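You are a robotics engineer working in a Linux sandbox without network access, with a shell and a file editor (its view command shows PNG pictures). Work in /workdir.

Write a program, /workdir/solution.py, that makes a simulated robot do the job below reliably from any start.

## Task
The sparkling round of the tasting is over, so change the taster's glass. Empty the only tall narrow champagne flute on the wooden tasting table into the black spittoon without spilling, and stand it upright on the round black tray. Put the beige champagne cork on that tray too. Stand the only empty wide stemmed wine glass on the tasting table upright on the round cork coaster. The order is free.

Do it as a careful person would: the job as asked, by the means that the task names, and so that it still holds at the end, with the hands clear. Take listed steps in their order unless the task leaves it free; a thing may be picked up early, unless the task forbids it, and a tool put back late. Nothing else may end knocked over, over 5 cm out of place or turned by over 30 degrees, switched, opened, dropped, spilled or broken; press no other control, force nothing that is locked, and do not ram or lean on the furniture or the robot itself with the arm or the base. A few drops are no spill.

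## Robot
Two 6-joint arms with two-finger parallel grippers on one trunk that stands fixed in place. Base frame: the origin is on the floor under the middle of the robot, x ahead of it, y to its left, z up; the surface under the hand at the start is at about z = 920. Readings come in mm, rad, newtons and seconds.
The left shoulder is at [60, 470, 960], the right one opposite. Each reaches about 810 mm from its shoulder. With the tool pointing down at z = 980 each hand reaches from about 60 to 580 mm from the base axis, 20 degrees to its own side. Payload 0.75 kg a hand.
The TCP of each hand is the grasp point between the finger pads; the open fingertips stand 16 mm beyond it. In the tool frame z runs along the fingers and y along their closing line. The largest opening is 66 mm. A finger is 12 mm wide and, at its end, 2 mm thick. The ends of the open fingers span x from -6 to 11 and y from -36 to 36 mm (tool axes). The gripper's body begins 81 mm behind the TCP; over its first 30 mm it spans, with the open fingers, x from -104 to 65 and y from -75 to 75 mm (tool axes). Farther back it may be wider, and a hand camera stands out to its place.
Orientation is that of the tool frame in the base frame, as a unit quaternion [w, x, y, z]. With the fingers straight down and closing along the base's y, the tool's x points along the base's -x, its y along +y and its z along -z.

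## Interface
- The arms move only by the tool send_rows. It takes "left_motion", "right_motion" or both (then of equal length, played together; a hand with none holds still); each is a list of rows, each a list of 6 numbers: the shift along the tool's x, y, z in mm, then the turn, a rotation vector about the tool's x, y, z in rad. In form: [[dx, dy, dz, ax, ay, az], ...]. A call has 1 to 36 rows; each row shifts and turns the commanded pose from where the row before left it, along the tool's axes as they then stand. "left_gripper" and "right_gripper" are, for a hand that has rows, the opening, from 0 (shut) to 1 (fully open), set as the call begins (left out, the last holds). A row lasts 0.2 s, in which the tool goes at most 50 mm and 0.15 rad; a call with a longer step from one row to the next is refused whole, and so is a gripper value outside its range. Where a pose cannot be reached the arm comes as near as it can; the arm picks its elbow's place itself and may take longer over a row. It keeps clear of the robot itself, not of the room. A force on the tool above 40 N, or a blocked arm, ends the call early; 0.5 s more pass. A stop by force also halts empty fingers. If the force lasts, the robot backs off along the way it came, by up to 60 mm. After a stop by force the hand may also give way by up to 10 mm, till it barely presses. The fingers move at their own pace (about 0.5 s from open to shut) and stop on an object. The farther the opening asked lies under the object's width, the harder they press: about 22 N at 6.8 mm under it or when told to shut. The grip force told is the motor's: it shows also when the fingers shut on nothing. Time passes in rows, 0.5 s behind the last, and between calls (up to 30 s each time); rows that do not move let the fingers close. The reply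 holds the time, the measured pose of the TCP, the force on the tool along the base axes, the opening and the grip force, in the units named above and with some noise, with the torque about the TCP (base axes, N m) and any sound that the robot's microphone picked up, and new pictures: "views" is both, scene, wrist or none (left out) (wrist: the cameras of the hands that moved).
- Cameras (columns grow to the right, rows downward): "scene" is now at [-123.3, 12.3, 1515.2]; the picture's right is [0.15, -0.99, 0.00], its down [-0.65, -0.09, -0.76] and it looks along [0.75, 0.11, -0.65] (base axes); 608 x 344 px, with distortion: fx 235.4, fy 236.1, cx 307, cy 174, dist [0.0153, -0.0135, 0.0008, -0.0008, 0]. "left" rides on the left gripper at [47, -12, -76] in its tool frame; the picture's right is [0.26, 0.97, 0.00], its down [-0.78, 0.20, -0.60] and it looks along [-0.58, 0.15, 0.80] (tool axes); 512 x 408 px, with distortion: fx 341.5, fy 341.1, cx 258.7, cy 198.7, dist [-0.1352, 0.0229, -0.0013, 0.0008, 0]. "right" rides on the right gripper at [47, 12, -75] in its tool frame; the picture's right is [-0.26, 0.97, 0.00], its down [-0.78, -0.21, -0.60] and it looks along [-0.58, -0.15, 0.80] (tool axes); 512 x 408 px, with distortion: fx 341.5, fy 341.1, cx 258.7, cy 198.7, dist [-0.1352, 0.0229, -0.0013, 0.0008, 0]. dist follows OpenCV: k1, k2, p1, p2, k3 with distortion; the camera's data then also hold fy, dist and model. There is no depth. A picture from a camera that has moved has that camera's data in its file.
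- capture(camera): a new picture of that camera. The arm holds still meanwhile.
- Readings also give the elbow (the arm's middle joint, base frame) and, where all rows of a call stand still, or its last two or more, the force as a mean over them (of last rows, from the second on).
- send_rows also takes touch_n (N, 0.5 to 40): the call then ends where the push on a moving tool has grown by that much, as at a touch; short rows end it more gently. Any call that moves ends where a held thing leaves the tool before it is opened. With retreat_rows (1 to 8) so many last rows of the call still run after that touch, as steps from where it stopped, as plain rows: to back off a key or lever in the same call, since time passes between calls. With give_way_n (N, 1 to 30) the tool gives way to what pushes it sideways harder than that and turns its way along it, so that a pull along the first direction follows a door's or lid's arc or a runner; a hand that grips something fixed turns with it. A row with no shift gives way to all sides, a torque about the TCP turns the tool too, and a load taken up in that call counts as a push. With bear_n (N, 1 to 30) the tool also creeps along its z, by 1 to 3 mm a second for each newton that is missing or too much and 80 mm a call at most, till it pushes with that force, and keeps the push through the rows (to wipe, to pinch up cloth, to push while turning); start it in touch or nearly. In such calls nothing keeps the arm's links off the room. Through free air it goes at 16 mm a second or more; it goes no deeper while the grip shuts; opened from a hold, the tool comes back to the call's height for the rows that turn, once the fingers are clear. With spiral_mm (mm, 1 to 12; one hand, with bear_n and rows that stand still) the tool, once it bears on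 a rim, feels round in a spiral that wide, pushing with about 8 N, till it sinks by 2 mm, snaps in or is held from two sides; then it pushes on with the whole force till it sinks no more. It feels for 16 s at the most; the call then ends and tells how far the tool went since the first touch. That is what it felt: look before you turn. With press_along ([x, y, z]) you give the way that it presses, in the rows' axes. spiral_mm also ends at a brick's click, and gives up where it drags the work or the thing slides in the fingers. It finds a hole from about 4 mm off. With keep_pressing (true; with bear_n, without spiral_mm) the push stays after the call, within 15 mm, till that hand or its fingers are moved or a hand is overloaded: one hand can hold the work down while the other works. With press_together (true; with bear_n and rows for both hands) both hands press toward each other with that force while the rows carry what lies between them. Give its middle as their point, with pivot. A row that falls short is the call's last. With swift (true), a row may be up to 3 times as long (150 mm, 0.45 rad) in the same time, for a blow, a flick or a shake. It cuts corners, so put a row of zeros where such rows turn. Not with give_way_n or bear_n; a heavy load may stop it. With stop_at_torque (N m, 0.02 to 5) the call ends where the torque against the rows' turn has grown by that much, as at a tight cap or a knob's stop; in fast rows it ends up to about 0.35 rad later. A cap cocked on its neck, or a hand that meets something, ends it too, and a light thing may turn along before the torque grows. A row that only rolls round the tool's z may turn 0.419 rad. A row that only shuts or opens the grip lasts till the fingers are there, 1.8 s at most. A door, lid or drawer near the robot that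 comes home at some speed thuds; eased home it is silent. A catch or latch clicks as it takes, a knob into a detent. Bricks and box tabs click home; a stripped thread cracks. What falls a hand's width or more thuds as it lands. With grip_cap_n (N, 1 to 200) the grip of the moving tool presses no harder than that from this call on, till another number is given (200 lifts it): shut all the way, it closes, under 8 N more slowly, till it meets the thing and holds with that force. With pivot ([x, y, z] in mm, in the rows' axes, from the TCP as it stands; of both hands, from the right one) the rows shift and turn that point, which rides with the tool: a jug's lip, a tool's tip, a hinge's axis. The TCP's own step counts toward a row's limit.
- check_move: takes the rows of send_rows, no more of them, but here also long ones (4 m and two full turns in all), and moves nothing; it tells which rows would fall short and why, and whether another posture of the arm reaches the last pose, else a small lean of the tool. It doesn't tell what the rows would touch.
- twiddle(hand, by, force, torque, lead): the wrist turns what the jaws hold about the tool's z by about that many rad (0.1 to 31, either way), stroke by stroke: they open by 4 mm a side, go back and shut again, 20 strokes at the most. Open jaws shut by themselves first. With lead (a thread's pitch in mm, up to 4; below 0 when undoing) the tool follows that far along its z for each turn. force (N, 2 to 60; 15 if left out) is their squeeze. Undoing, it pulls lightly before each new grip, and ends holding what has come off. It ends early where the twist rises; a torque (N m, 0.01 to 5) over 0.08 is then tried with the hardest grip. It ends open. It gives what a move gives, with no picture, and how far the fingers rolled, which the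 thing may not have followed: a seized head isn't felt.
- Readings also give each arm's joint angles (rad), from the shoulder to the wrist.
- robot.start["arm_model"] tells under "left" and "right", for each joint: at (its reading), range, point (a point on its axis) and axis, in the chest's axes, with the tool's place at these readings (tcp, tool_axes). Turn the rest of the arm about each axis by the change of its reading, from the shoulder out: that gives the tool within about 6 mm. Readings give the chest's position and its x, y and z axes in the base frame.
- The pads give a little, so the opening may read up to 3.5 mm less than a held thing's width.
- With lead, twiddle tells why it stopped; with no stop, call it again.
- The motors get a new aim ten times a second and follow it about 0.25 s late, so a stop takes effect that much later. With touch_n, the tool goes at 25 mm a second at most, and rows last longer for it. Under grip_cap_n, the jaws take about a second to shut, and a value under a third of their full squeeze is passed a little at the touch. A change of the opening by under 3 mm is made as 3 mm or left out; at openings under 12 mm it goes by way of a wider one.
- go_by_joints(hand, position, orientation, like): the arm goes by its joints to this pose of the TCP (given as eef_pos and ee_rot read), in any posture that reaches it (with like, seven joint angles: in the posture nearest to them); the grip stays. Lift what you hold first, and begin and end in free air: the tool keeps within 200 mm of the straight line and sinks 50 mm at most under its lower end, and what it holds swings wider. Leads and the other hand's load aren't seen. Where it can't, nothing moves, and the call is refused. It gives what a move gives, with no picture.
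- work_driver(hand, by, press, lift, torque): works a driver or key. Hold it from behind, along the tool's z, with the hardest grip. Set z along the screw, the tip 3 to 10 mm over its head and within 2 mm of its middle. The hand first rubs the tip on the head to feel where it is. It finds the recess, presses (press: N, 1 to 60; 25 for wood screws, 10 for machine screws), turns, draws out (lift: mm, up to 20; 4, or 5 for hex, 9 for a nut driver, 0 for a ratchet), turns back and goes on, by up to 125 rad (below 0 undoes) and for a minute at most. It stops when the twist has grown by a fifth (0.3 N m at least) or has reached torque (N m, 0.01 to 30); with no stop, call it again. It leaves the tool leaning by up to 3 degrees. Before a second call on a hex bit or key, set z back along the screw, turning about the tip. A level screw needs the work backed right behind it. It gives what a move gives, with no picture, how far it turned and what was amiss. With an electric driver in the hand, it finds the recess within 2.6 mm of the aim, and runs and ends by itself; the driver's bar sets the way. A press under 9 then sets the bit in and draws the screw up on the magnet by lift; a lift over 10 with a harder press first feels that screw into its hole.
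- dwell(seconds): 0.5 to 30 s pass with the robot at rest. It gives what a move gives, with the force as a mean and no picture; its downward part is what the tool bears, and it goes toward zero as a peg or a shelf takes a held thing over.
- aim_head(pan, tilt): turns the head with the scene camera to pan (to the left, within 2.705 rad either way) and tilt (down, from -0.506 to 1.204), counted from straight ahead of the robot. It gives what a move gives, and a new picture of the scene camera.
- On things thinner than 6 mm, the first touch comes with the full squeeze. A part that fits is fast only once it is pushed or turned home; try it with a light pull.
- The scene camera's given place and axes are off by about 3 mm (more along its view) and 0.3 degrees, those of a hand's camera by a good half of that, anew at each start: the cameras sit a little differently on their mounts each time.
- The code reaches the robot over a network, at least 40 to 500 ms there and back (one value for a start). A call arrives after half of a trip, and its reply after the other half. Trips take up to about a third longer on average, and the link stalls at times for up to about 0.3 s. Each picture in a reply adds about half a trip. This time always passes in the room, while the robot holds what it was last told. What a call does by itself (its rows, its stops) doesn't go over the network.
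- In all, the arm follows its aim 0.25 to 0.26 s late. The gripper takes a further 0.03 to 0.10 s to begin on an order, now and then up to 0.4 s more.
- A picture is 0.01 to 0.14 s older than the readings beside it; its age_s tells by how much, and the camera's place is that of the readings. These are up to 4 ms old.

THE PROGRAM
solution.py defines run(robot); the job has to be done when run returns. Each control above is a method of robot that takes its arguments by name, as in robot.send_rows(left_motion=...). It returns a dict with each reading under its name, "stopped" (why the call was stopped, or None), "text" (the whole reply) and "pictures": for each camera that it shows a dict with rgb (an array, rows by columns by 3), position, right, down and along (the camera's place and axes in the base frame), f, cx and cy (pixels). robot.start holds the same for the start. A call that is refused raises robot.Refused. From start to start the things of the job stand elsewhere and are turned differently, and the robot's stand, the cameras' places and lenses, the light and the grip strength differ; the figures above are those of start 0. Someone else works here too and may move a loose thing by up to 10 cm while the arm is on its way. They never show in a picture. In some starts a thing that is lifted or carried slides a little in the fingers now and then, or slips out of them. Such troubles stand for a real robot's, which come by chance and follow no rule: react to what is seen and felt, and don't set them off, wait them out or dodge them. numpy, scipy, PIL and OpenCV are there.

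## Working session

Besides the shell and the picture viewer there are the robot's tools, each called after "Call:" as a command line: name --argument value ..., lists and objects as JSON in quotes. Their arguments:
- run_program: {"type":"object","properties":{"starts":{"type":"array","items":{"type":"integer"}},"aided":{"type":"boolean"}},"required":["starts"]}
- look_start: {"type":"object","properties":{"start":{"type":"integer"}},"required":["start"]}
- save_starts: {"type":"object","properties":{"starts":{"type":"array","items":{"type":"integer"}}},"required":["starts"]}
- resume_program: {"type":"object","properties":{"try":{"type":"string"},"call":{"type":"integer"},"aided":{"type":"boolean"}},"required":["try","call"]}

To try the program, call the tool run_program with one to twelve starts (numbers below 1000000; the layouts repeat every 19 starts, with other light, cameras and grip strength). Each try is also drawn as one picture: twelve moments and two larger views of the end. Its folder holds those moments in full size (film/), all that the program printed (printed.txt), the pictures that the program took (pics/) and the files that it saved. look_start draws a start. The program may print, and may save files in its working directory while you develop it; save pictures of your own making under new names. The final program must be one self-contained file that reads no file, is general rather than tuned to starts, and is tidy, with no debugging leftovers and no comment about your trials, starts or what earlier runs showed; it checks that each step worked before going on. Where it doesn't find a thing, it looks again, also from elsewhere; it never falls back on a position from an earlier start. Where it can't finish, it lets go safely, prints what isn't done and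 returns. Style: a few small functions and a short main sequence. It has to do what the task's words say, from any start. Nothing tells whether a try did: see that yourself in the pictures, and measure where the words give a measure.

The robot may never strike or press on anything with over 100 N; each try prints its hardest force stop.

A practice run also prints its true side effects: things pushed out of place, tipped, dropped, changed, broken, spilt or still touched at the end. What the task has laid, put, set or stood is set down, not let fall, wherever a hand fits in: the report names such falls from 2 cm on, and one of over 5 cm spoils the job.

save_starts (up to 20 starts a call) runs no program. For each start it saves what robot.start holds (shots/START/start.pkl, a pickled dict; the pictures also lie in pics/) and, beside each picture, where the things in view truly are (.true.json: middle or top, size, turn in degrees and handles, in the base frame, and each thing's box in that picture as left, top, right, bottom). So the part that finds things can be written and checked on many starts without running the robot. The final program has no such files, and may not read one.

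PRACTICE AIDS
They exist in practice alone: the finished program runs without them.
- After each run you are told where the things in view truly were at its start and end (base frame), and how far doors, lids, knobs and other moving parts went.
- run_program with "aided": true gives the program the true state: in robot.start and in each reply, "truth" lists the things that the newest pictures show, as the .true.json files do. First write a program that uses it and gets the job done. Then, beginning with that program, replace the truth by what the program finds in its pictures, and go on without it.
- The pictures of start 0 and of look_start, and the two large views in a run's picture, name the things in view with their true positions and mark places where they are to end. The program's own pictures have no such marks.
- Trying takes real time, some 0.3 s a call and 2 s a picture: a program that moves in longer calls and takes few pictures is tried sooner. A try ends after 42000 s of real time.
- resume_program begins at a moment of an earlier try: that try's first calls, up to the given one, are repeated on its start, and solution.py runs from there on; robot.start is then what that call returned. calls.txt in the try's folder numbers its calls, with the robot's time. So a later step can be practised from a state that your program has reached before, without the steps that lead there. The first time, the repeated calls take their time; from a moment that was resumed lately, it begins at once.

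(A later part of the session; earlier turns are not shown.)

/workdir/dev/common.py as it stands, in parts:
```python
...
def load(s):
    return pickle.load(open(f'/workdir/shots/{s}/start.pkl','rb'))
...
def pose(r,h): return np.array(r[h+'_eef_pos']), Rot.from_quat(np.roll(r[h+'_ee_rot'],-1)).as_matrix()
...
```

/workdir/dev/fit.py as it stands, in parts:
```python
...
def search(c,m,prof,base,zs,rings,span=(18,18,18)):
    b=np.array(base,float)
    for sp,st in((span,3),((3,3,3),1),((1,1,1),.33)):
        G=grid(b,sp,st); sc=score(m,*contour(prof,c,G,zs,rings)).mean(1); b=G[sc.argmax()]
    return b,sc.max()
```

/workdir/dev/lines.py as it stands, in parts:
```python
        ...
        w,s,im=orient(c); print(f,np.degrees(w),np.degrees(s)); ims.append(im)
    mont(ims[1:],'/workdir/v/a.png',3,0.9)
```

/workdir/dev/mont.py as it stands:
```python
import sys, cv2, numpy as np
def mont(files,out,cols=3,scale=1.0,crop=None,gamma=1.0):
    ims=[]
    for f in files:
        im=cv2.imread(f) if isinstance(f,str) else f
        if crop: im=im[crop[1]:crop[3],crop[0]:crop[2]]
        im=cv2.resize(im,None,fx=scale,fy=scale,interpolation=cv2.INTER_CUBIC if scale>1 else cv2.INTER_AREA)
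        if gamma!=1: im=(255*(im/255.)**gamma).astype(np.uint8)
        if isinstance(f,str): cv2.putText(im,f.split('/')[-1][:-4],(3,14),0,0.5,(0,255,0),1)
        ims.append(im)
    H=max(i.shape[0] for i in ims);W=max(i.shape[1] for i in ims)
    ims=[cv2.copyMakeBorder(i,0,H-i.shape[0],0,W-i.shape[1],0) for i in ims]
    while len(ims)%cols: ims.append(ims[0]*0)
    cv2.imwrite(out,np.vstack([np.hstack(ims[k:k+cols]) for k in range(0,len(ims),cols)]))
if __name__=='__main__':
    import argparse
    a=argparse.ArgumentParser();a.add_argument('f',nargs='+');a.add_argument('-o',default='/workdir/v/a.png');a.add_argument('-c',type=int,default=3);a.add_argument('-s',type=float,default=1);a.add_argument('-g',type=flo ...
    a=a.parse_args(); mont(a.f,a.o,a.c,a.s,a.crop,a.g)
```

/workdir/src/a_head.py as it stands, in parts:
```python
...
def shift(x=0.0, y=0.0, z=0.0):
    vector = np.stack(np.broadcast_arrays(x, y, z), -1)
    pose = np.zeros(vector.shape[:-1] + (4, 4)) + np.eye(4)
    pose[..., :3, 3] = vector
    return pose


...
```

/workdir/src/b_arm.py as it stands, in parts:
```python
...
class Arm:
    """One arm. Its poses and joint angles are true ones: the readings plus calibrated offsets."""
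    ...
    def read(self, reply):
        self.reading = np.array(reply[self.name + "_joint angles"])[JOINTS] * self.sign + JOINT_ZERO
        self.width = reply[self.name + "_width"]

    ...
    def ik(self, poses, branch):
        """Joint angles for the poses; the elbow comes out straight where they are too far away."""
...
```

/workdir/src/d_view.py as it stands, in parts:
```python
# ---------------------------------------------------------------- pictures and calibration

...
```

Call:
run_program --starts '[0]' --aided true

```text
start 0: the program ran to its end; ended at 356 s after 163 calls; force stops 0; side effects: none; picture: runs/009_start0/film.png
truly, at the start (base frame, mm): champagne flute middle [394.0, 142.0, 1028.0], turned -23.0 degrees; spittoon middle [641.0, 201.0, 1003.0], turned 77.0 degrees; round tray middle [491.0, -110.0, 932.0], turned -90.0 degrees; champagne cork middle [303.0, 19.0, 944.0], turned -179.0 degrees; white wine glass middle [487.0, 303.0, 1026.0], turned 10.0 degrees; coaster middle [348.0, 303.0, 923.0], turned 174.0 degrees; jar lid middle [582.0, 489.0, 981.0], turned -94.0 degrees; jar lid middle [578.0, 411.0, 981.0], turned -87.0 degrees; jar lid middle [584.0, 567.0, 981.0], turned -92.0 degrees; aroma jar middle [582.0, 489.0, 952.0], turned -94.0 degrees; aroma jar middle [578.0, 411.0, 952.0], turned -87.0 degrees; jar lid middle [580.0, 333.0, 981.0], turned -96.0 degrees; aroma jar middle [584.0, 567.0, 952.0], turned -92.0 degrees; dark chocolate middle [577.0, -379.0, 933.0], turned -157.0 degrees; jar lid middle [582.0, 645.0, 981.0], turned -101.0 degrees; aroma jar middle [580.0, 333.0, 952.0], turned -96.0 degrees
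truly, at the end (base frame, mm): champagne flute middle [521.0, -121.0, 1032.0], turned -44.0 degrees; spittoon middle [641.0, 201.0, 1003.0], turned 77.0 degrees; round tray middle [491.0, -110.0, 932.0], turned -90.0 degrees; champagne cork middle [414.0, -106.0, 948.0], turned 140.0 degrees; white wine glass middle [350.0, 297.0, 1032.0], turned 2.0 degrees; coaster middle [348.0, 303.0, 923.0], turned 173.0 degrees; jar lid middle [582.0, 489.0, 981.0], turned -94.0 degrees; jar lid middle [578.0, 411.0, 981.0], turned -87.0 degrees; jar lid middle [584.0, 567.0, 981.0], turned -92.0 degrees; jar lid middle [580.0, 333.0, 981.0], turned -96.0 degrees; dark chocolate middle [577.0, -379.0, 933.0], turned -157.0 degrees; aroma jar middle [582.0, 489.0, 952.0], turned -94.0 degrees; aroma jar middle [578.0, 411.0, 952.0], turned -87.0 degrees; dark chocolate middle [607.0, -391.0, 933.0], turned -66.0 degrees; dark chocolate middle [589.0, -349.0, 933.0], turned 109.0 degrees; jar lid middle [582.0, 645.0, 981.0], turned -101.0 degrees
truly, parts that move: right table drawer slides from 0 (shut) to 340 (open) mm: 0 at the start, 0 to 0 on the way, 0 at the end; left table drawer slides from 0 (shut) to 340 (open) mm: 0 at the start, 0 to 0 on the way, 0 at the end
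031.7] true [487. 296. 955.] tilt 2 w 6.7 21.8 F [2.4, -2.1, -9.5] off [-0.1  0.   0.   3.2  1.  -2.2] sag [ -0.8 -61.  -31.9 -36.9  -4.6  80. ]
   carry cost 0.14
101 glass above 240.2 tcp [ 346.   303.7 1026.9] true [351. 298. 951.] tilt 2 w 6.7 22.0 F [8.0, -9.7, -6.4] off [-0.1  0.   0.   3.3  1.  -2.3] sag [ -3.8 -69.7 -35.6 -20.6  10.6  80. ]
   down [(12.7, 1.8), (9.9, 4.4), (5.6, 5.4), (3.8, 6.4), (3.4, 10.8), (3.5, 9.5)]
112 glass down 256.6 tcp [346.6 302.3 998.9] true [350. 297. 926.] tilt 0 w 6.5 22.5 F [1.2, 3.1, 9.3] off [-0.2  0.   0.   3.3  1.  -2.2] sag [ -6.3 -76.8 -25.9 -58.4  -6.5  80. ]
115 glass released 263.1 tcp [ 262.4  279.5 1001.5] true [350. 297. 926.] tilt 0 w 65.9 0.1 F [1.1, 1.9, -9.2] off [-0.2  0.1  0.1  3.4  1.1 -2.3] sag [ -5.2 -69.  -36.3  -9.2  33.7  80. ]
   wanted [348. 303. 926.]
== cork right 1 -1 0.14
125 cork standoff 289.4 tcp [ 265.1  -22.4 1024.5] true [303.  19. 920.] tilt 0 w 65.9 0.1 F [0.4, 2.6, -5.6] off [-0.4 -0.1 -0.1  0.4 -0.2  3.2] sag [ -1.9 -34.7 -53.3  60.3  54.7 -56. ]
130 cork near 296.9 tcp [282.9  -3.9 990.6] true [303.  19. 920.] tilt 0 w 65.9 0.0 F [6.6, 16.4, -0.4] off [-0.5 -0.1 -0.1  0.3 -0.2  3.1] sag [  2.2 -41.1 -40.3  51.2  48.8 -45.6]
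135 cork at 304.5 tcp [304.   15.8 954.6] true [303.  19. 920.] tilt 0 w 65.9 0.2 F [5.4, 15.1, -2.6] off [-0.6 -0.2 -0.2  0.3 -0.3  2.9] sag [  5.8 -44.6 -38.7  62.   46.7 -56.5]
137 cork shut 307.7 tcp [305.   14.7 955.6] true [300.  21. 920.] tilt 0 w 30.0 21.8 F [3.7, 8.3, 0.3] off [-0.8 -0.2 -0.2  0.2 -0.2  2.7] sag [  5.8 -44.6 -38.7  62.   46.7 -56.5]
139 cork lifted 311.1 tcp [ 293.6   18.4 1000.9] true [289.  24. 965.] tilt 0 w 30.0 21.7 F [1.2, -0.5, -8.1] off [-0.8 -0.3 -0.3  0.2 -0.3  2.7] sag [ -5.5 -38.1 -45.6  43.3  42.6 -39.3]
   carry cost 0.18
144 cork above 321.3 tcp [ 414.4 -106.7  998.1] true [ 413. -103.  964.] tilt 0 w 30.0 21.8 F [0.5, 2.3, 5.2] off [-0.8 -0.2 -0.2  0.3 -0.4  2.7] sag [ -0.4 -32.9 -36.3  38.1  40.9 -51. ]
   down [(11.2, 5.1), (8.3, 0.2), (7.8, 7.3), (3.4, 3.2), (1.5, 6.4), (-1.2, 6.9), (-1.4, 9.9), (-0.8, 11.7)]
157 cork down 340.6 tcp [ 415.2 -110.3  957.1] true [ 414. -106.  924.] tilt 0 w 30.0 22.2 F [7.0, 5.1, 11.4] off [-0.8 -0.1 -0.1  0.4 -0.6  2.6] sag [  7.2 -32.  -26.2  65.3  39.5 -59. ]
160 cork released 346.5 tcp [ 350.  -112.5 1012.5] true [ 414. -106.  924.] tilt 0 w 65.9 0.0 F [1.9, 0.2, -8.7] off [-0.9 -0.  -0.   0.4 -0.8  2.5] sag [  0.4 -36.3 -45.2  19.3  45.2 -37.1]
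   wanted [ 416. -110.  924.]
```

```bash
cd /workdir; cut -c1-330 runs/009_start0/printed.txt | head -48
```

```text
left [-0.   0.1  0.1  2.9  1.1 -1.7]
right [-0.3  0.   0.   0.5 -0.2  3.3]
== flute left -1 1 0.39
   flip [   1.  -103.2  108.1   -0.6  -34.1    0. ] [ -8.3  -9.9 -66.5  -0.   68.3   2.8]
25 flute standoff 68.6 tcp [ 314.1  163.1 1010.2] true [394. 142. 920.] tilt 0 w 65.9 0.1 F [1.9, -10.9, -4.0] off [-0.1  0.   0.   3.   1.3 -2. ] sag [ -4.5 -59.6 -40.5 -59.    3.2  80. ]
29 flute near 74.6 tcp [348.8 151.3 997.7] true [394. 142. 920.] tilt 0 w 65.9 0.2 F [4.5, -12.3, -4.5] off [-0.3  0.1  0.1  3.1  1.3 -2. ] sag [ -2.5 -66.7 -30.4 -68.9  15.9  80. ]
32 flute at 79.5 tcp [392.1 141.9 985.1] true [394. 142. 920.] tilt 0 w 65.9 0.1 F [0.7, 2.6, 3.6] off [-0.2  0.   0.   3.1  1.3 -2. ] sag [ -3.1 -57.7 -24.2 -66.8  17.3  80. ]
34 flute shut 82.8 tcp [393.1 143.4 984.8] true [392. 137. 920.] tilt 0 w 4.9 22.0 F [0.1, 4.3, 4.0] off [-0.1  0.   0.   2.9  1.2 -2.1] sag [ -3.1 -57.7 -24.2 -66.8  17.3  80. ]
36 flute lifted 86.6 tcp [ 388.9  142.9 1021.4] true [387. 136. 956.] tilt 1 w 4.9 22.3 F [0.6, -1.4, -12.4] off [-0.1  0.   0.   2.9  1.  -2.1] sag [  0.8 -61.8 -40.5 -69.1   8.   80. ]
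   carry cost 0.20
40 before pour 96.7 tcp [ 623.8   63.  1059.6] true [619.  51. 993.] tilt 1 w 4.8 22.3 F [-17.1, 19.6, -5.5] off [ 0.   0.   0.   3.   1.1 -2.1] sag [ -0.8 -28.7 -60.3 -71.2 -22.8  80. ]
   pour 55 {'name': 'champagne flute', 'centre': [620.0, 70.0, 1109.0], 'size': [68.0, 68.0, 217.0], 'yaw': -13.0, 'tilt': 57, 'foot_top_z': [1017.0, 1202.0]} miss [ 0.6  5.8 -0.1] [-1.6  0.6  1. ] 4.8
   pour 65 {'name': 'champagne flute', 'centre': [620.0, 67.0, 1116.0], 'size': [68.0, 68.0, 217.0], 'yaw': -11.0, 'tilt': 68, 'foot_top_z': [1038.0, 1194.0]} miss [1.5 8.1 0.6] [-1.7  0.7  1.3] 4.8
   pour 75 {'name': 'champagne flute', 'centre': [621.0, 68.0, 1119.0], 'size': [68.0, 68.0, 217.0], 'yaw': -9.0, 'tilt': 78, 'foot_top_z': [1057.0, 1181.0]} miss [ 2.1  2.7 -0.8] [-1.3  0.6  1.1] 4.8
   pour 90 {'name': 'champagne flute', 'centre': [622.0, 71.0, 1131.0], 'size': [68.0, 68.0, 217.0], 'yaw': -7.0, 'tilt': 92, 'foot_top_z': [1087.0, 1175.0]} miss [ 1.2  0.8 -1.3] [-1.3  0.2  0.5] 4.8
   pour 120 {'name': 'champagne flute', 'centre': [624.0, 104.0, 1184.0], 'size': [68.0, 68.0, 217.0], 'yaw': -2.0, 'tilt': 122, 'foot_top_z': [1092.0, 1275.0]} miss [-1.3  5.5  1.9] [-1.1 -0.7  0.4] 4.8
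60 poured 151.5 tcp [ 619.4   49.7 1075.2] true [ 614.   41. 1005.] tilt 4 w 4.8 21.3 F [-12.3, 15.8, -2.4] off [ 0.1 -0.  -0.   3.1  1.1 -2. ] sag [  3.1 -29.6 -51.2 -79.8 -20.   80. ]
   carry cost 0.44
63 flute above 158.3 tcp [ 529.8 -112.7 1029.2] true [ 524. -121.  960.] tilt 1 w 4.8 22.2 F [-9.0, 15.3, 0.1] off [ 0.   0.   0.   3.1  1.1 -2.1] sag [  1.4 -41.1 -35.5 -75.6 -32.7  76.9]
   down [(13.1, -1.5), (11.7, -1.6), (11.4, 2.7)]
71 flute down 170.9 tcp [ 528.1 -111.1  998.8] true [ 522. -119.  931.] tilt 1 w 4.8 22.5 F [-5.9, 9.9, 4.0] off [ 0.   0.   0.   3.1  1.1 -2.1] sag [  2.  -45.2 -38.8 -80.  -20.9  80. ]
74 flute released 179.0 tcp [ 466.1  -64.1 1010.7] true [ 521. -121.  924.] tilt 0 w 65.9 0.0 F [11.6, -18.2, -3.8] off [-0.  -0.  -0.   3.1  1.1 -2. ] sag [  0.5 -62.6 -29.9 -80.    3.2  80. ]
   wanted [ 531. -110.  924.]
== glass left 1 1 0.10
   flip [  -0.  -107.1   80.     0.5   73.7   -0.4] [  5.5  20.3 -80.  -11.4  80.    9.7]
85 glass standoff 213.0 tcp [ 406.4  272.3 1007.4] true [487. 303. 920.] tilt 0 w 65.9 0.1 F [0.5, 0.9, -9.0] off [-0.2  0.   0.   3.2  1.1 -2.1] sag [  2.3 -70.6 -25.8 -23.5   2.2  80. ]
88 glass near 217.7 tcp [443.9 284.7 998.1] true [487. 303. 920.] tilt 0 w 65.9 0.0 F [-5.4, 8.3, 3.2] off [-0.2  0.   0.   3.3  1.1 -2.2] sag [  0.5 -64.3 -21.8 -32.5  -7.   80. ]
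93 glass at 225.6 tcp [485.9 301.5 993.3] true [487. 303. 920.] tilt 0 w 65.9 0.1 F [0.9, -1.7, -6.6] off [-0.2  0.   0.   3.2  1.  -2.2] sag [ -1.7 -63.5 -19.  -44.4  -4.   78. ]
95 glass shut 229.1 tcp [486.4 301.7 994.8] true [490. 294. 921.] tilt 1 w 6.7 21.7 F [0.2, -0.1, -0.4] off [-0.1  0.   0.   3.2  1.  -2.2] sag [ -1.7 -63.5 -19.  -44.4  -4.   78. ]
97 glass lifted 232.8 tcp [ 482.3  304.4 1031.7] true [487. 296. 955.] tilt 2 w 6.7 21.8 F [2.4, -2.1, -9.5] off [-0.1  0.   0.   3.2  1.  -2.2] sag [ -0.8 -61.  -31.9 -36.9  -4.6  80. ]
   carry cost 0.14
101 glass above 240.2 tcp [ 346.   303.7 1026.9] true [351. 298. 951.] tilt 2 w 6.7 22.0 F [8.0, -9.7, -6.4] off [-0.1  0.   0.   3.3  1.  -2.3] sag [ -3.8 -69.7 -35.6 -20.6  10.6  80. ]
   down [(12.7, 1.8), (9.9, 4.4), (5.6, 5.4), (3.8, 6.4), (3.4, 10.8), (3.5, 9.5)]
112 glass down 256.6 tcp [346.6 302.3 998.9] true [350. 297. 926.] tilt 0 w 6.5 22.5 F [1.2, 3.1, 9.3] off [-0.2  0.   0.   3.3  1.  -2.2] sag [ -6.3 -76.8 -25.9 -58.4  -6.5  80. ]
115 glass released 263.1 tcp [ 262.4  279.5 1001.5] true [350. 297. 926.] tilt 0 w 65.9 0.1 F [1.1, 1.9, -9.2] off [-0.2  0.1  0.1  3.4  1.1 -2.3] sag [ -5.2 -69.  -36.3  -9.2  33.7  80. ]
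   wanted [348. 303. 926.]
== cork right 1 -1 0.14
125 cork standoff 289.4 tcp [ 265.1  -22.4 1024.5] true [303.  19. 920.] tilt 0 w 65.9 0.1 F [0.4, 2.6, -5.6] off [-0.4 -0.1 -0.1  0.4 -0.2  3.2] sag [ -1.9 -34.7 -53.3  60.3  54.7 -56. ]
130 cork near 296.9 tcp [282.9  -3.9 990.6] true [303.  19. 920.] tilt 0 w 65.9 0.0 F [6.6, 16.4, -0.4] off [-0.5 -0.1 -0.1  0.3 -0.2  3.1] sag [  2.2 -41.1 -40.3  51.2  48.8 -45.6]
135 cork at 304.5 tcp [304.   15.8 954.6] true [303.  19. 920.] tilt 0 w 65.9 0.2 F [5.4, 15.1, -2.6] off [-0.6 -0.2 -0.2  0.3 -0.3  2.9] sag [  5.8 -44.6 -38.7  62.   46.7 -56.5]
137 cork shut 307.7 tcp [305.   14.7 955.6] true [300.  21. 920.] tilt 0 w 30.0 21.8 F [3.7, 8.3, 0.3] off [-0.8 -0.2 -0.2  0.2 -0.2  2.7] sag [  5.8 -44.6 -38.7  62.   46.7 -56.5]
139 cork lifted 311.1 tcp [ 293.6   18.4 1000.9] true [289.  24. 965.] tilt 0 w 30.0 21.7 F [1.2, -0.5, -8.1] off [-0.8 -0.3 -0.3  0.2 -0.3  2.7] sag [ -5.5 -38.1 -45.6  43.3  42.6 -39.3]
   carry cost 0.18
144 cork above 321.3 tcp [ 414.4 -106.7  998.1] true [ 413. -103.  964.] tilt 0 w 30.0 21.8 F [0.5, 2.3, 5.2] off [-0.8 -0.2 -0.2  0.3 -0.4  2.7] sag [ -0.4 -32.9 -36.3  38.1  40.9 -51. ]
   down [(11.2, 5.1), (8.3, 0.2), (7.8, 7.3), (3.4, 3.2), (1.5, 6.4), (-1.2, 6.9), (-1.4, 9.9), (-0.8, 11.7)]
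157 cork down 340.6 tcp [ 415.2 -110.3  957.1] true [ 414. -106.  924.] tilt 0 w 30.0 22.2 F [7.0, 5.1, 11.4] off [-0.8 -0.1 -0.1  0.4 -0.6  2.6] sag [  7.2 -32.  -26.2  65.3  39.5 -59. ]
160 cork released 346.5 tcp [ 350.  -112.5 1012.5] true [ 414. -106.  924.] tilt 0 w 65.9 0.0 F [1.9, 0.2, -8.7] off [-0.9 -0.  -0.   0.4 -0.8  2.5] sag [  0.4 -36.3 -45.2  19.3  45.2 -37.1]
   wanted [ 416. -110.  924.]
```

View /workdir/runs/009_start0/film.png

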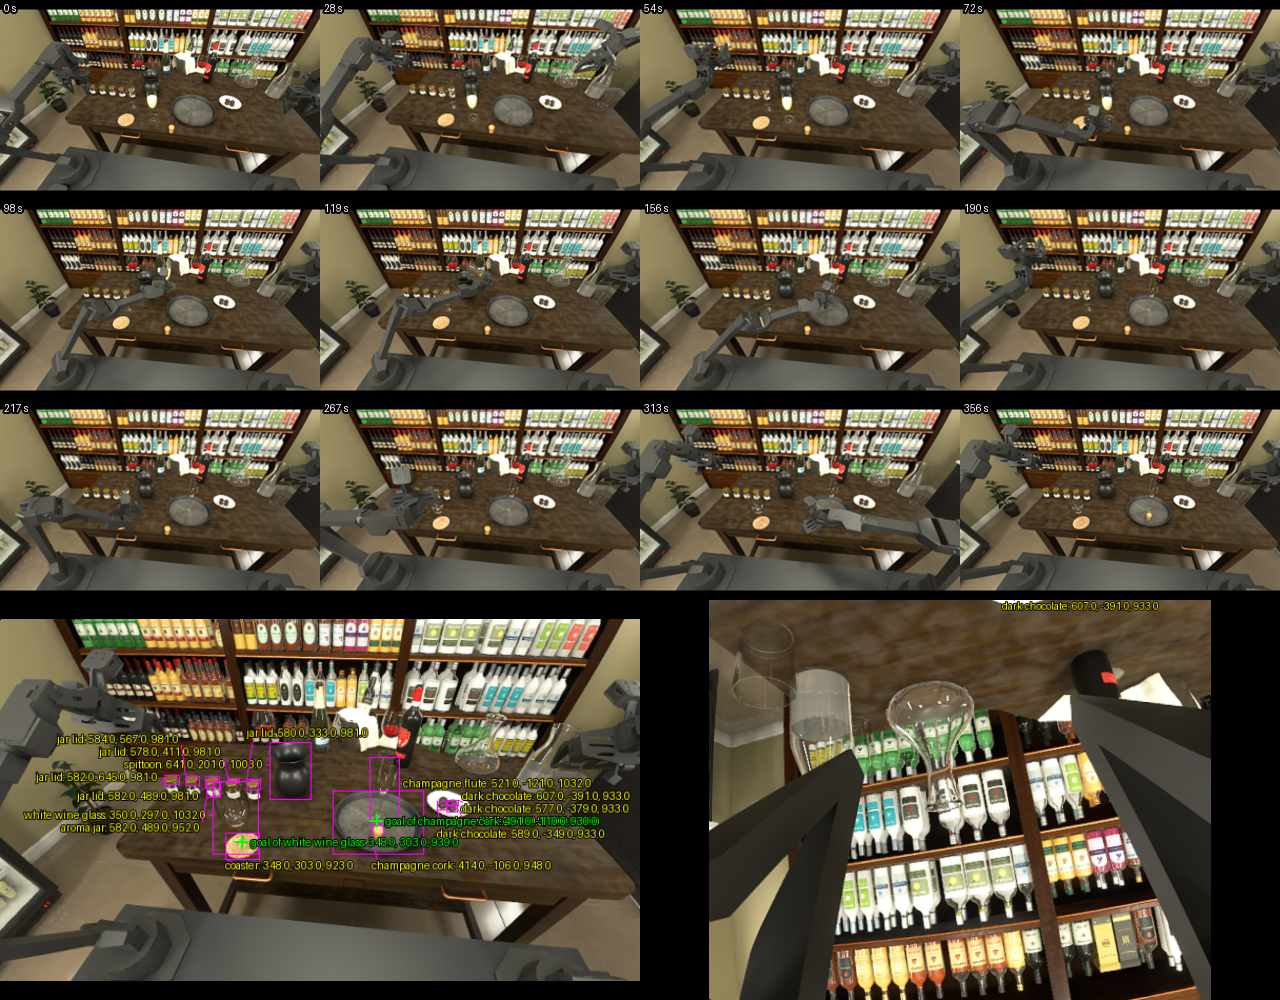

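```bash
cd /workdir; cat > dev/lib.py <<'E'
import sys,time,pickle; sys.path.insert(0,'/workdir/dev')
import common as C
from mont import mont
import os
exec(''.join(open(f'/workdir/src/{f}.py').read() for f in ('a_head','b_arm','c_plan','d_view','e_find') if os.path.exists(f'/workdir/src/{f}.py')))
class Fake: pass
def log(run):
    import glob
    return pickle.load(open(glob.glob(f'/workdir/runs/{run}*/log.pkl')[0],'rb'))
def arms_of(start):
    r=Fake(); r.start=start; return {h:Arm(r,h) for h in('left','right')}
def read_pose(r,h):
    p,R=C.pose(r,h); T=np.eye(4); T[:3,:3]=R; T[:3,3]=p; return T
E
cat > /tmp/t.py <<'E'
import sys; sys.path.insert(0,'/workdir/dev')
from lib import *
L=log('009'); A=arms_of(L[0][3])
for h in ('left','right'):
  a=A[h]; T=a.aim.copy(); n=0
  for i,(tag,name,kw,r) in enumerate(L):
    if h+'_motion' in kw:
        for row in kw[h+'_motion']:
            S=shift(*row[:3]); S[:3,:3]=Rotation.from_rotvec(row[3:]).as_matrix(); T=T@S
        a.read(r); M=read_pose(r,h); n+=1
        if n<26: print(h,i,tag,len(kw[h+'_motion']),'meas-cmd',(M-T)[:3,3].round(1),np.degrees(Rotation.from_matrix(M[:3,:3]@T[:3,:3].T).as_rotvec()).round(1),'dq',((a.reading-a.ik(T,a.branch))*1e3).round(0),np.degrees(a.reading).round(0))
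print(L[14][3]['text'][:300])
E
python /tmp/t.py; grep -n "text" /tmp/t.py >/dev/null; python - <<'E'
import sys; sys.path.insert(0,'/workdir/dev')
from lib import *
L=log('009')
import collections
seen=collections.Counter()
for i,(tag,name,kw,r) in enumerate(L):
    for ln in r['text'].split('\n'):
        k=ln.split(':')[0]
        if not k.startswith(('left','right','chest','head','clock')):
            seen[k[:60]]+=1
            if seen[k[:60]]<3: print(i,tag,ln[:250])
E
```

```text
left 1 start 9 meas-cmd [ -1.5  -0.3 -20. ] [-0.1 -0.   0.2] dq [ -0. -56. 142.  -2. -86.  -4.] [ -0. -90.  56.   0. 126.  -0.]
left 2 start 8 meas-cmd [ -0.9   0.8 -20.4] [ 0.3 -0.2  0.5] dq [  -4.  -87.  204.   19. -118.    8.] [-12. -84.  42.  -4. 126.  21.]
left 3 look0 1 meas-cmd [ -1.    0.5 -20.3] [ 0.3 -0.3  0.3] dq [  -4.  -87.  204.   17. -118.   12.] [-12. -84.  42.  -4. 126.  21.]
left 4 look0 9 meas-cmd [ -2.1   0.3 -22. ] [0.8 0.4 0.2] dq [ -9. -73. 179.  28. -80.  57.] [-10. -82.  44. -35.  97.  35.]
left 5 look1 1 meas-cmd [ -0.8  -1.  -20.7] [0.4 0.1 0.2] dq [ -9. -72. 175.  22. -87.  57.] [-10. -82.  44. -35.  96.  35.]
left 6 look1 18 meas-cmd [ -1.3  -1.  -21. ] [ 0.6 -0.6 -0.1] dq [ -15.  -87.  215.   -4. -121.  -37.] [-54. -78.  39.  15. 121. -51.]
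left 7 look2 1 meas-cmd [ -1.5  -1.2 -20.8] [ 0.6 -0.6 -0.1] dq [ -15.  -87.  213.   -4. -121.  -37.] [-54. -78.  39.  15. 121. -51.]
left 8 look2 13 meas-cmd [  3.2  -1.3 -22.6] [-0.   0.7 -0. ] dq [ -7. -18.  94.   3. -63.  -2.] [   1. -104.   78.   -3.   74.    4.]
left 18 survey 3 meas-cmd [  2.9  -0.4 -28.7] [ 0.2  1.3 -0.1] dq [ -5. -26. 117.   4. -68.   3.] [  -0. -107.   79.   -2.   73.    1.]
left 19 survey 24 meas-cmd [ -3.1   1.2 -15.6] [ 0.  -0.4  0.1] dq [  3.  -3.  58.   6. -62.  -9.] [   1. -103.  108.   -3.  -35.    2.]
left 20 survey 24 meas-cmd [ -0.3   1.1 -24.5] [ 0.6 -0.6  0.2] dq [ -2. -11.  96.  51.  30. -79.] [ -76.  -96.   91. -113.  -60.  103.]
left 22 flute over 14 meas-cmd [ -0.4  -0.7 -18.4] [ 0.1 -0.4 -0.2] dq [ -1.  46.  30.  51.  -3. -86.] [-74. -80. 120. -88. -59.  54.]
left 23 flute over 3 meas-cmd [  2.7  -0.2 -26.5] [ 1.3 -0.4  0.4] dq [  5.  73.  30.  62. -10. -98.] [-75. -83. 122. -89. -57.  55.]
left 24 flute over 3 meas-cmd [  0.4  -2.5 -28.4] [ 1.3  0.  -0.4] dq [  -0.   73.   33.   60.    1. -100.] [-75. -83. 123. -89. -57.  55.]
left 25 flute standoff 1 meas-cmd [  0.6  -2.1 -28.4] [ 1.3  0.  -0.2] dq [  -0.   73.   35.   60.    1. -100.] [-75. -83. 123. -89. -57.  55.]
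left 26 flute standoff 5 meas-cmd [ -1.3   3.7 -22.6] [ 0.8 -0.1  0. ] dq [ -1.  45.  40.  59. -13. -86.] [-68. -78. 119. -82. -53.  52.]
left 27 flute standoff 3 meas-cmd [  1.8  -0.3 -17.3] [-0.2 -0.6  0.4] dq [  1.  51.  19.  62. -18. -96.] [-68. -77. 119. -83. -53.  52.]
left 28 flute standoff 3 meas-cmd [  2.8  -0.5 -29.1] [ 1.3 -0.   0.7] dq [   2.   80.   22.   63.  -22. -100.] [-69. -78. 119. -82. -53.  52.]
left 29 flute near 1 meas-cmd [  2.7  -0.4 -29.2] [ 1.3 -0.   0.6] dq [   2.   80.   22.   63.  -22. -100.] [-69. -78. 119. -82. -53.  52.]
left 30 flute near 6 meas-cmd [ -0.5   3.3 -22.7] [ 1.1 -0.1 -0.1] dq [  2.  43.  36.  65. -17. -83.] [-62. -72. 114. -76. -48.  49.]
left 31 flute near 3 meas-cmd [  2.7   1.3 -18.1] [ 0.  -0.3  0.1] dq [  8.  45.  22.  68. -11. -90.] [-62. -71. 114. -77. -49.  49.]
left 32 flute at 1 meas-cmd [  2.6   1.4 -18.3] [ 0.  -0.3  0.1] dq [  8.  45.  22.  68. -11. -90.] [-62. -71. 114. -77. -49.  49.]
left 33 flute at 4 meas-cmd [  2.9   2.2 -18.9] [ 0.3 -0.4  0.3] dq [  8.  47.  22.  67. -14. -86.] [-62. -71. 114. -77. -49.  50.]
left 34 flute shut 1 meas-cmd [  3.    2.2 -18.9] [ 0.3 -0.4  0.1] dq [  8.  47.  22.  67. -14. -86.] [-62. -71. 114. -77. -49.  50.]
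left 35 flute shut 8 meas-cmd [  1.    2.3 -40.3] [2.7 0.8 0.6] dq [   2.   75.   48.   75.  -14. -103.] [-62. -77. 112. -85. -46.  61.]
right 9 look2 9 meas-cmd [ -1.1  -0.7 -19.4] [ 0.2 -0.  -0.2] dq [ -5. -54. 139.   4. -86.  -0.] [ -0. -90.  56.   0. 126.  -0.]
right 10 look2 8 meas-cmd [ -3.2  -1.9 -19.9] [-0.1 -0.2 -0.7] dq [  -3.  -95.  210.  -11. -118.   -7.] [ 12. -85.  42.   5. 126. -21.]
right 11 look0 1 meas-cmd [ -3.   -1.7 -19.6] [-0.1 -0.2 -0.7] dq [  -1.  -95.  209.  -11. -118.   -7.] [ 12. -85.  42.   5. 126. -21.]
right 12 look0 8 meas-cmd [ -1.8  -1.3 -19.7] [-0.5  0.2 -0.2] dq [  4. -69. 167. -23. -80. -52.] [ 11. -82.  44.  31. 100. -38.]
right 13 look1 1 meas-cmd [ -1.2  -0.9 -19.5] [-0.5 -0.1 -0.3] dq [  4. -69. 167. -23. -84. -52.] [ 11. -82.  44.  31. 100. -38.]
right 14 look1 18 meas-cmd [ -0.7   0.3 -19.2] [-0.2 -0.6  0.1] dq [   8.  -86.  205.   16. -119.   43.] [ 54. -78.  39. -17. 123.  49.]
right 15 look2 1 meas-cmd [ -0.8   0.4 -19. ] [-0.2 -0.6  0.1] dq [   8.  -86.  205.   16. -119.   45.] [ 54. -78.  39. -17. 123.  49.]
right 16 look2 13 meas-cmd [  2.5   0.1 -21.3] [ 0.1  0.7 -0. ] dq [  1. -17.  86.   1. -56.   3.] [  -1. -104.   78.   -1.   76.   -6.]
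right 119 glass done 3 meas-cmd [  3.   -1.4 -27.4] [-0.2  1.4 -0.2] dq [ -3. -21. 106.  -3. -60.   0.] [   1. -106.   78.   -1.   74.   -3.]
right 120 glass done 19 meas-cmd [ -1.2   0.4 -22.9] [-1.  -0.6 -0.2] dq [ 10. -38. 139. -23. -81.  33.] [ 73. -69.  45. -19.  80.  23.]
right 122 cork over 13 meas-cmd [  1.4   0.4 -16.4] [-0.2 -0.6 -0.1] dq [  1.  17.  35. -36. -46.  36.] [ 72. -71.  87. -28.  42.  39.]
right 123 cork over 3 meas-cmd [  5.3   1.4 -33.2] [-2.  -0.2 -0.6] dq [ -6.  51.  40. -45. -46.  45.] [ 73. -73.  89. -27.  41.  38.]
right 124 cork over 3 meas-cmd [  0.7  -0.5 -40.1] [-2.8 -0.1 -0.2] dq [  5.  48.  61. -56. -51.  55.] [ 73. -74.  89. -28.  41.  39.]
right 125 cork standoff 1 meas-cmd [  0.8  -0.3 -39.5] [-2.8 -0.1 -0.2] dq [  5.  46.  61. -56. -51.  55.] [ 73. -74.  89. -28.  41.  39.]
right 126 cork standoff 5 meas-cmd [ -0.4  -5.5 -25. ] [-1.2 -0.6 -0.4] dq [  3.  16.  61. -63. -47.  64.] [ 71. -68.  87. -28.  37.  39.]
right 127 cork standoff 3 meas-cmd [  2.8  -4.7 -23.6] [-1.1 -0.5 -0.4] dq [ -3.  21.  51. -49. -46.  49.] [ 71. -68.  87. -27.  37.  38.]
right 128 cork standoff 3 meas-cmd [  2.4   1.5 -33.7] [-2.1 -0.2 -0. ] dq [  2.  53.  33. -48. -44.  44.] [ 71. -68.  87. -28.  37.  39.]
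right 129 cork standoff 3 meas-cmd [  4.5   0.6 -33.6] [-2.  -0.2 -0.6] dq [ -3.  54.  32. -51. -43.  52.] [ 71. -68.  87. -28.  37.  39.]
right 130 cork near 1 meas-cmd [  4.3   0.2 -34. ] [-2.1 -0.1 -0.5] dq [ -3.  54.  33. -51. -43.  50.] [ 71. -68.  88. -28.  37.  39.]
right 131 cork near 5 meas-cmd [ -0.1  -5.9 -24.6] [-1.6 -0.5  0. ] dq [  0.  21.  49. -58. -38.  46.] [ 69. -61.  84. -30.  33.  40.]
right 132 cork near 3 meas-cmd [  4.2  -6.2 -23.4] [-1.2 -0.6 -0.7] dq [ -4.  25.  43. -66. -40.  62.] [ 70. -61.  84. -29.  32.  40.]
right 133 cork near 3 meas-cmd [  3.1   0.8 -33.1] [-1.7 -0.3  0.1] dq [ -1.  55.  28. -57. -49.  52.] [ 69. -61.  84. -29.  32.  39.]
right 134 cork near 3 meas-cmd [  4.1  -0.6 -36.5] [-2.1 -0.4  0.1] dq [ -4.  58.  34. -62. -53.  51.] [ 69. -61.  85. -29.  33.  41.]
right 135 cork at 1 meas-cmd [  4.   -0.7 -36.5] [-2.1 -0.4  0.1] dq [ -4.  58.  34. -62. -53.  51.] [ 69. -61.  85. -29.  33.  41.]
right 136 cork at 4 meas-cmd [  3.8  -1.  -36.4] [-2.1 -0.4  0.1] dq [ -4.  56.  34. -60. -52.  51.] [ 69. -61.  85. -29.  33.  41.]
clock: 33.3
left_eef_pos: [389.5, 466.2, 1234.2]
left_ee_rot: [0.355, 0.028, 0.934, -0.012]
left_wrist_force: [5.9, -0.7, 2.8]
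left_moment: [0.0, 0.02, 0.01]
left_width: 65.9
left_grip_force: 0.1
left_joint angles: [-0.024, -0.442, 0.0, 1.574, 0.061, 1.286, -0.08]
left_elbow: [-14.0, 468.2, 1256.9]
```

```bash
cd /workdir; cat > dev/show.py <<'E'
from lib import *
import argparse,re
a=argparse.ArgumentParser();a.add_argument('run');a.add_argument('pat');a.add_argument('-k',default='left|right');a.add_argument('-c',type=int,default=3);a.add_argument('-s',type=float,default=1);a.add_argument('-g',type=float,default=1);a.add_argument('-o',default='/workdir/v/a.png');a.add_argument('--crop',type=int,nargs=4)
a=a.parse_args(); ims=[]
for run in a.run.split(','):
  for i,(tag,name,kw,r) in enumerate(log(run)):
    if re.search(a.pat,tag):
        for k,p in r.get('pictures',{}).items():
            if re.search(a.k,k):
                im=p['rgb'][:,:,::-1].copy()
                if a.crop: im=im[a.crop[1]:a.crop[3],a.crop[0]:a.crop[2]].copy()
                cv2.putText(im,f'{run} {i} {tag}',(3,12),0,.45,(0,255,0)); ims.append(im)
mont(ims,a.o,a.c,a.s,None,a.g)
E
python dev/show.py 009 look -s 0.9; python dev/show.py 009 'flute (at|shut|lifted|down|released)|pour' -c 4 -s 0.8 -o v/b.png; python dev/show.py 009 'pour|flute over t' -k scene --crop 220 60 420 220 -s 2 -c 4 -o v/c.png
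```

```text
(no output)
```

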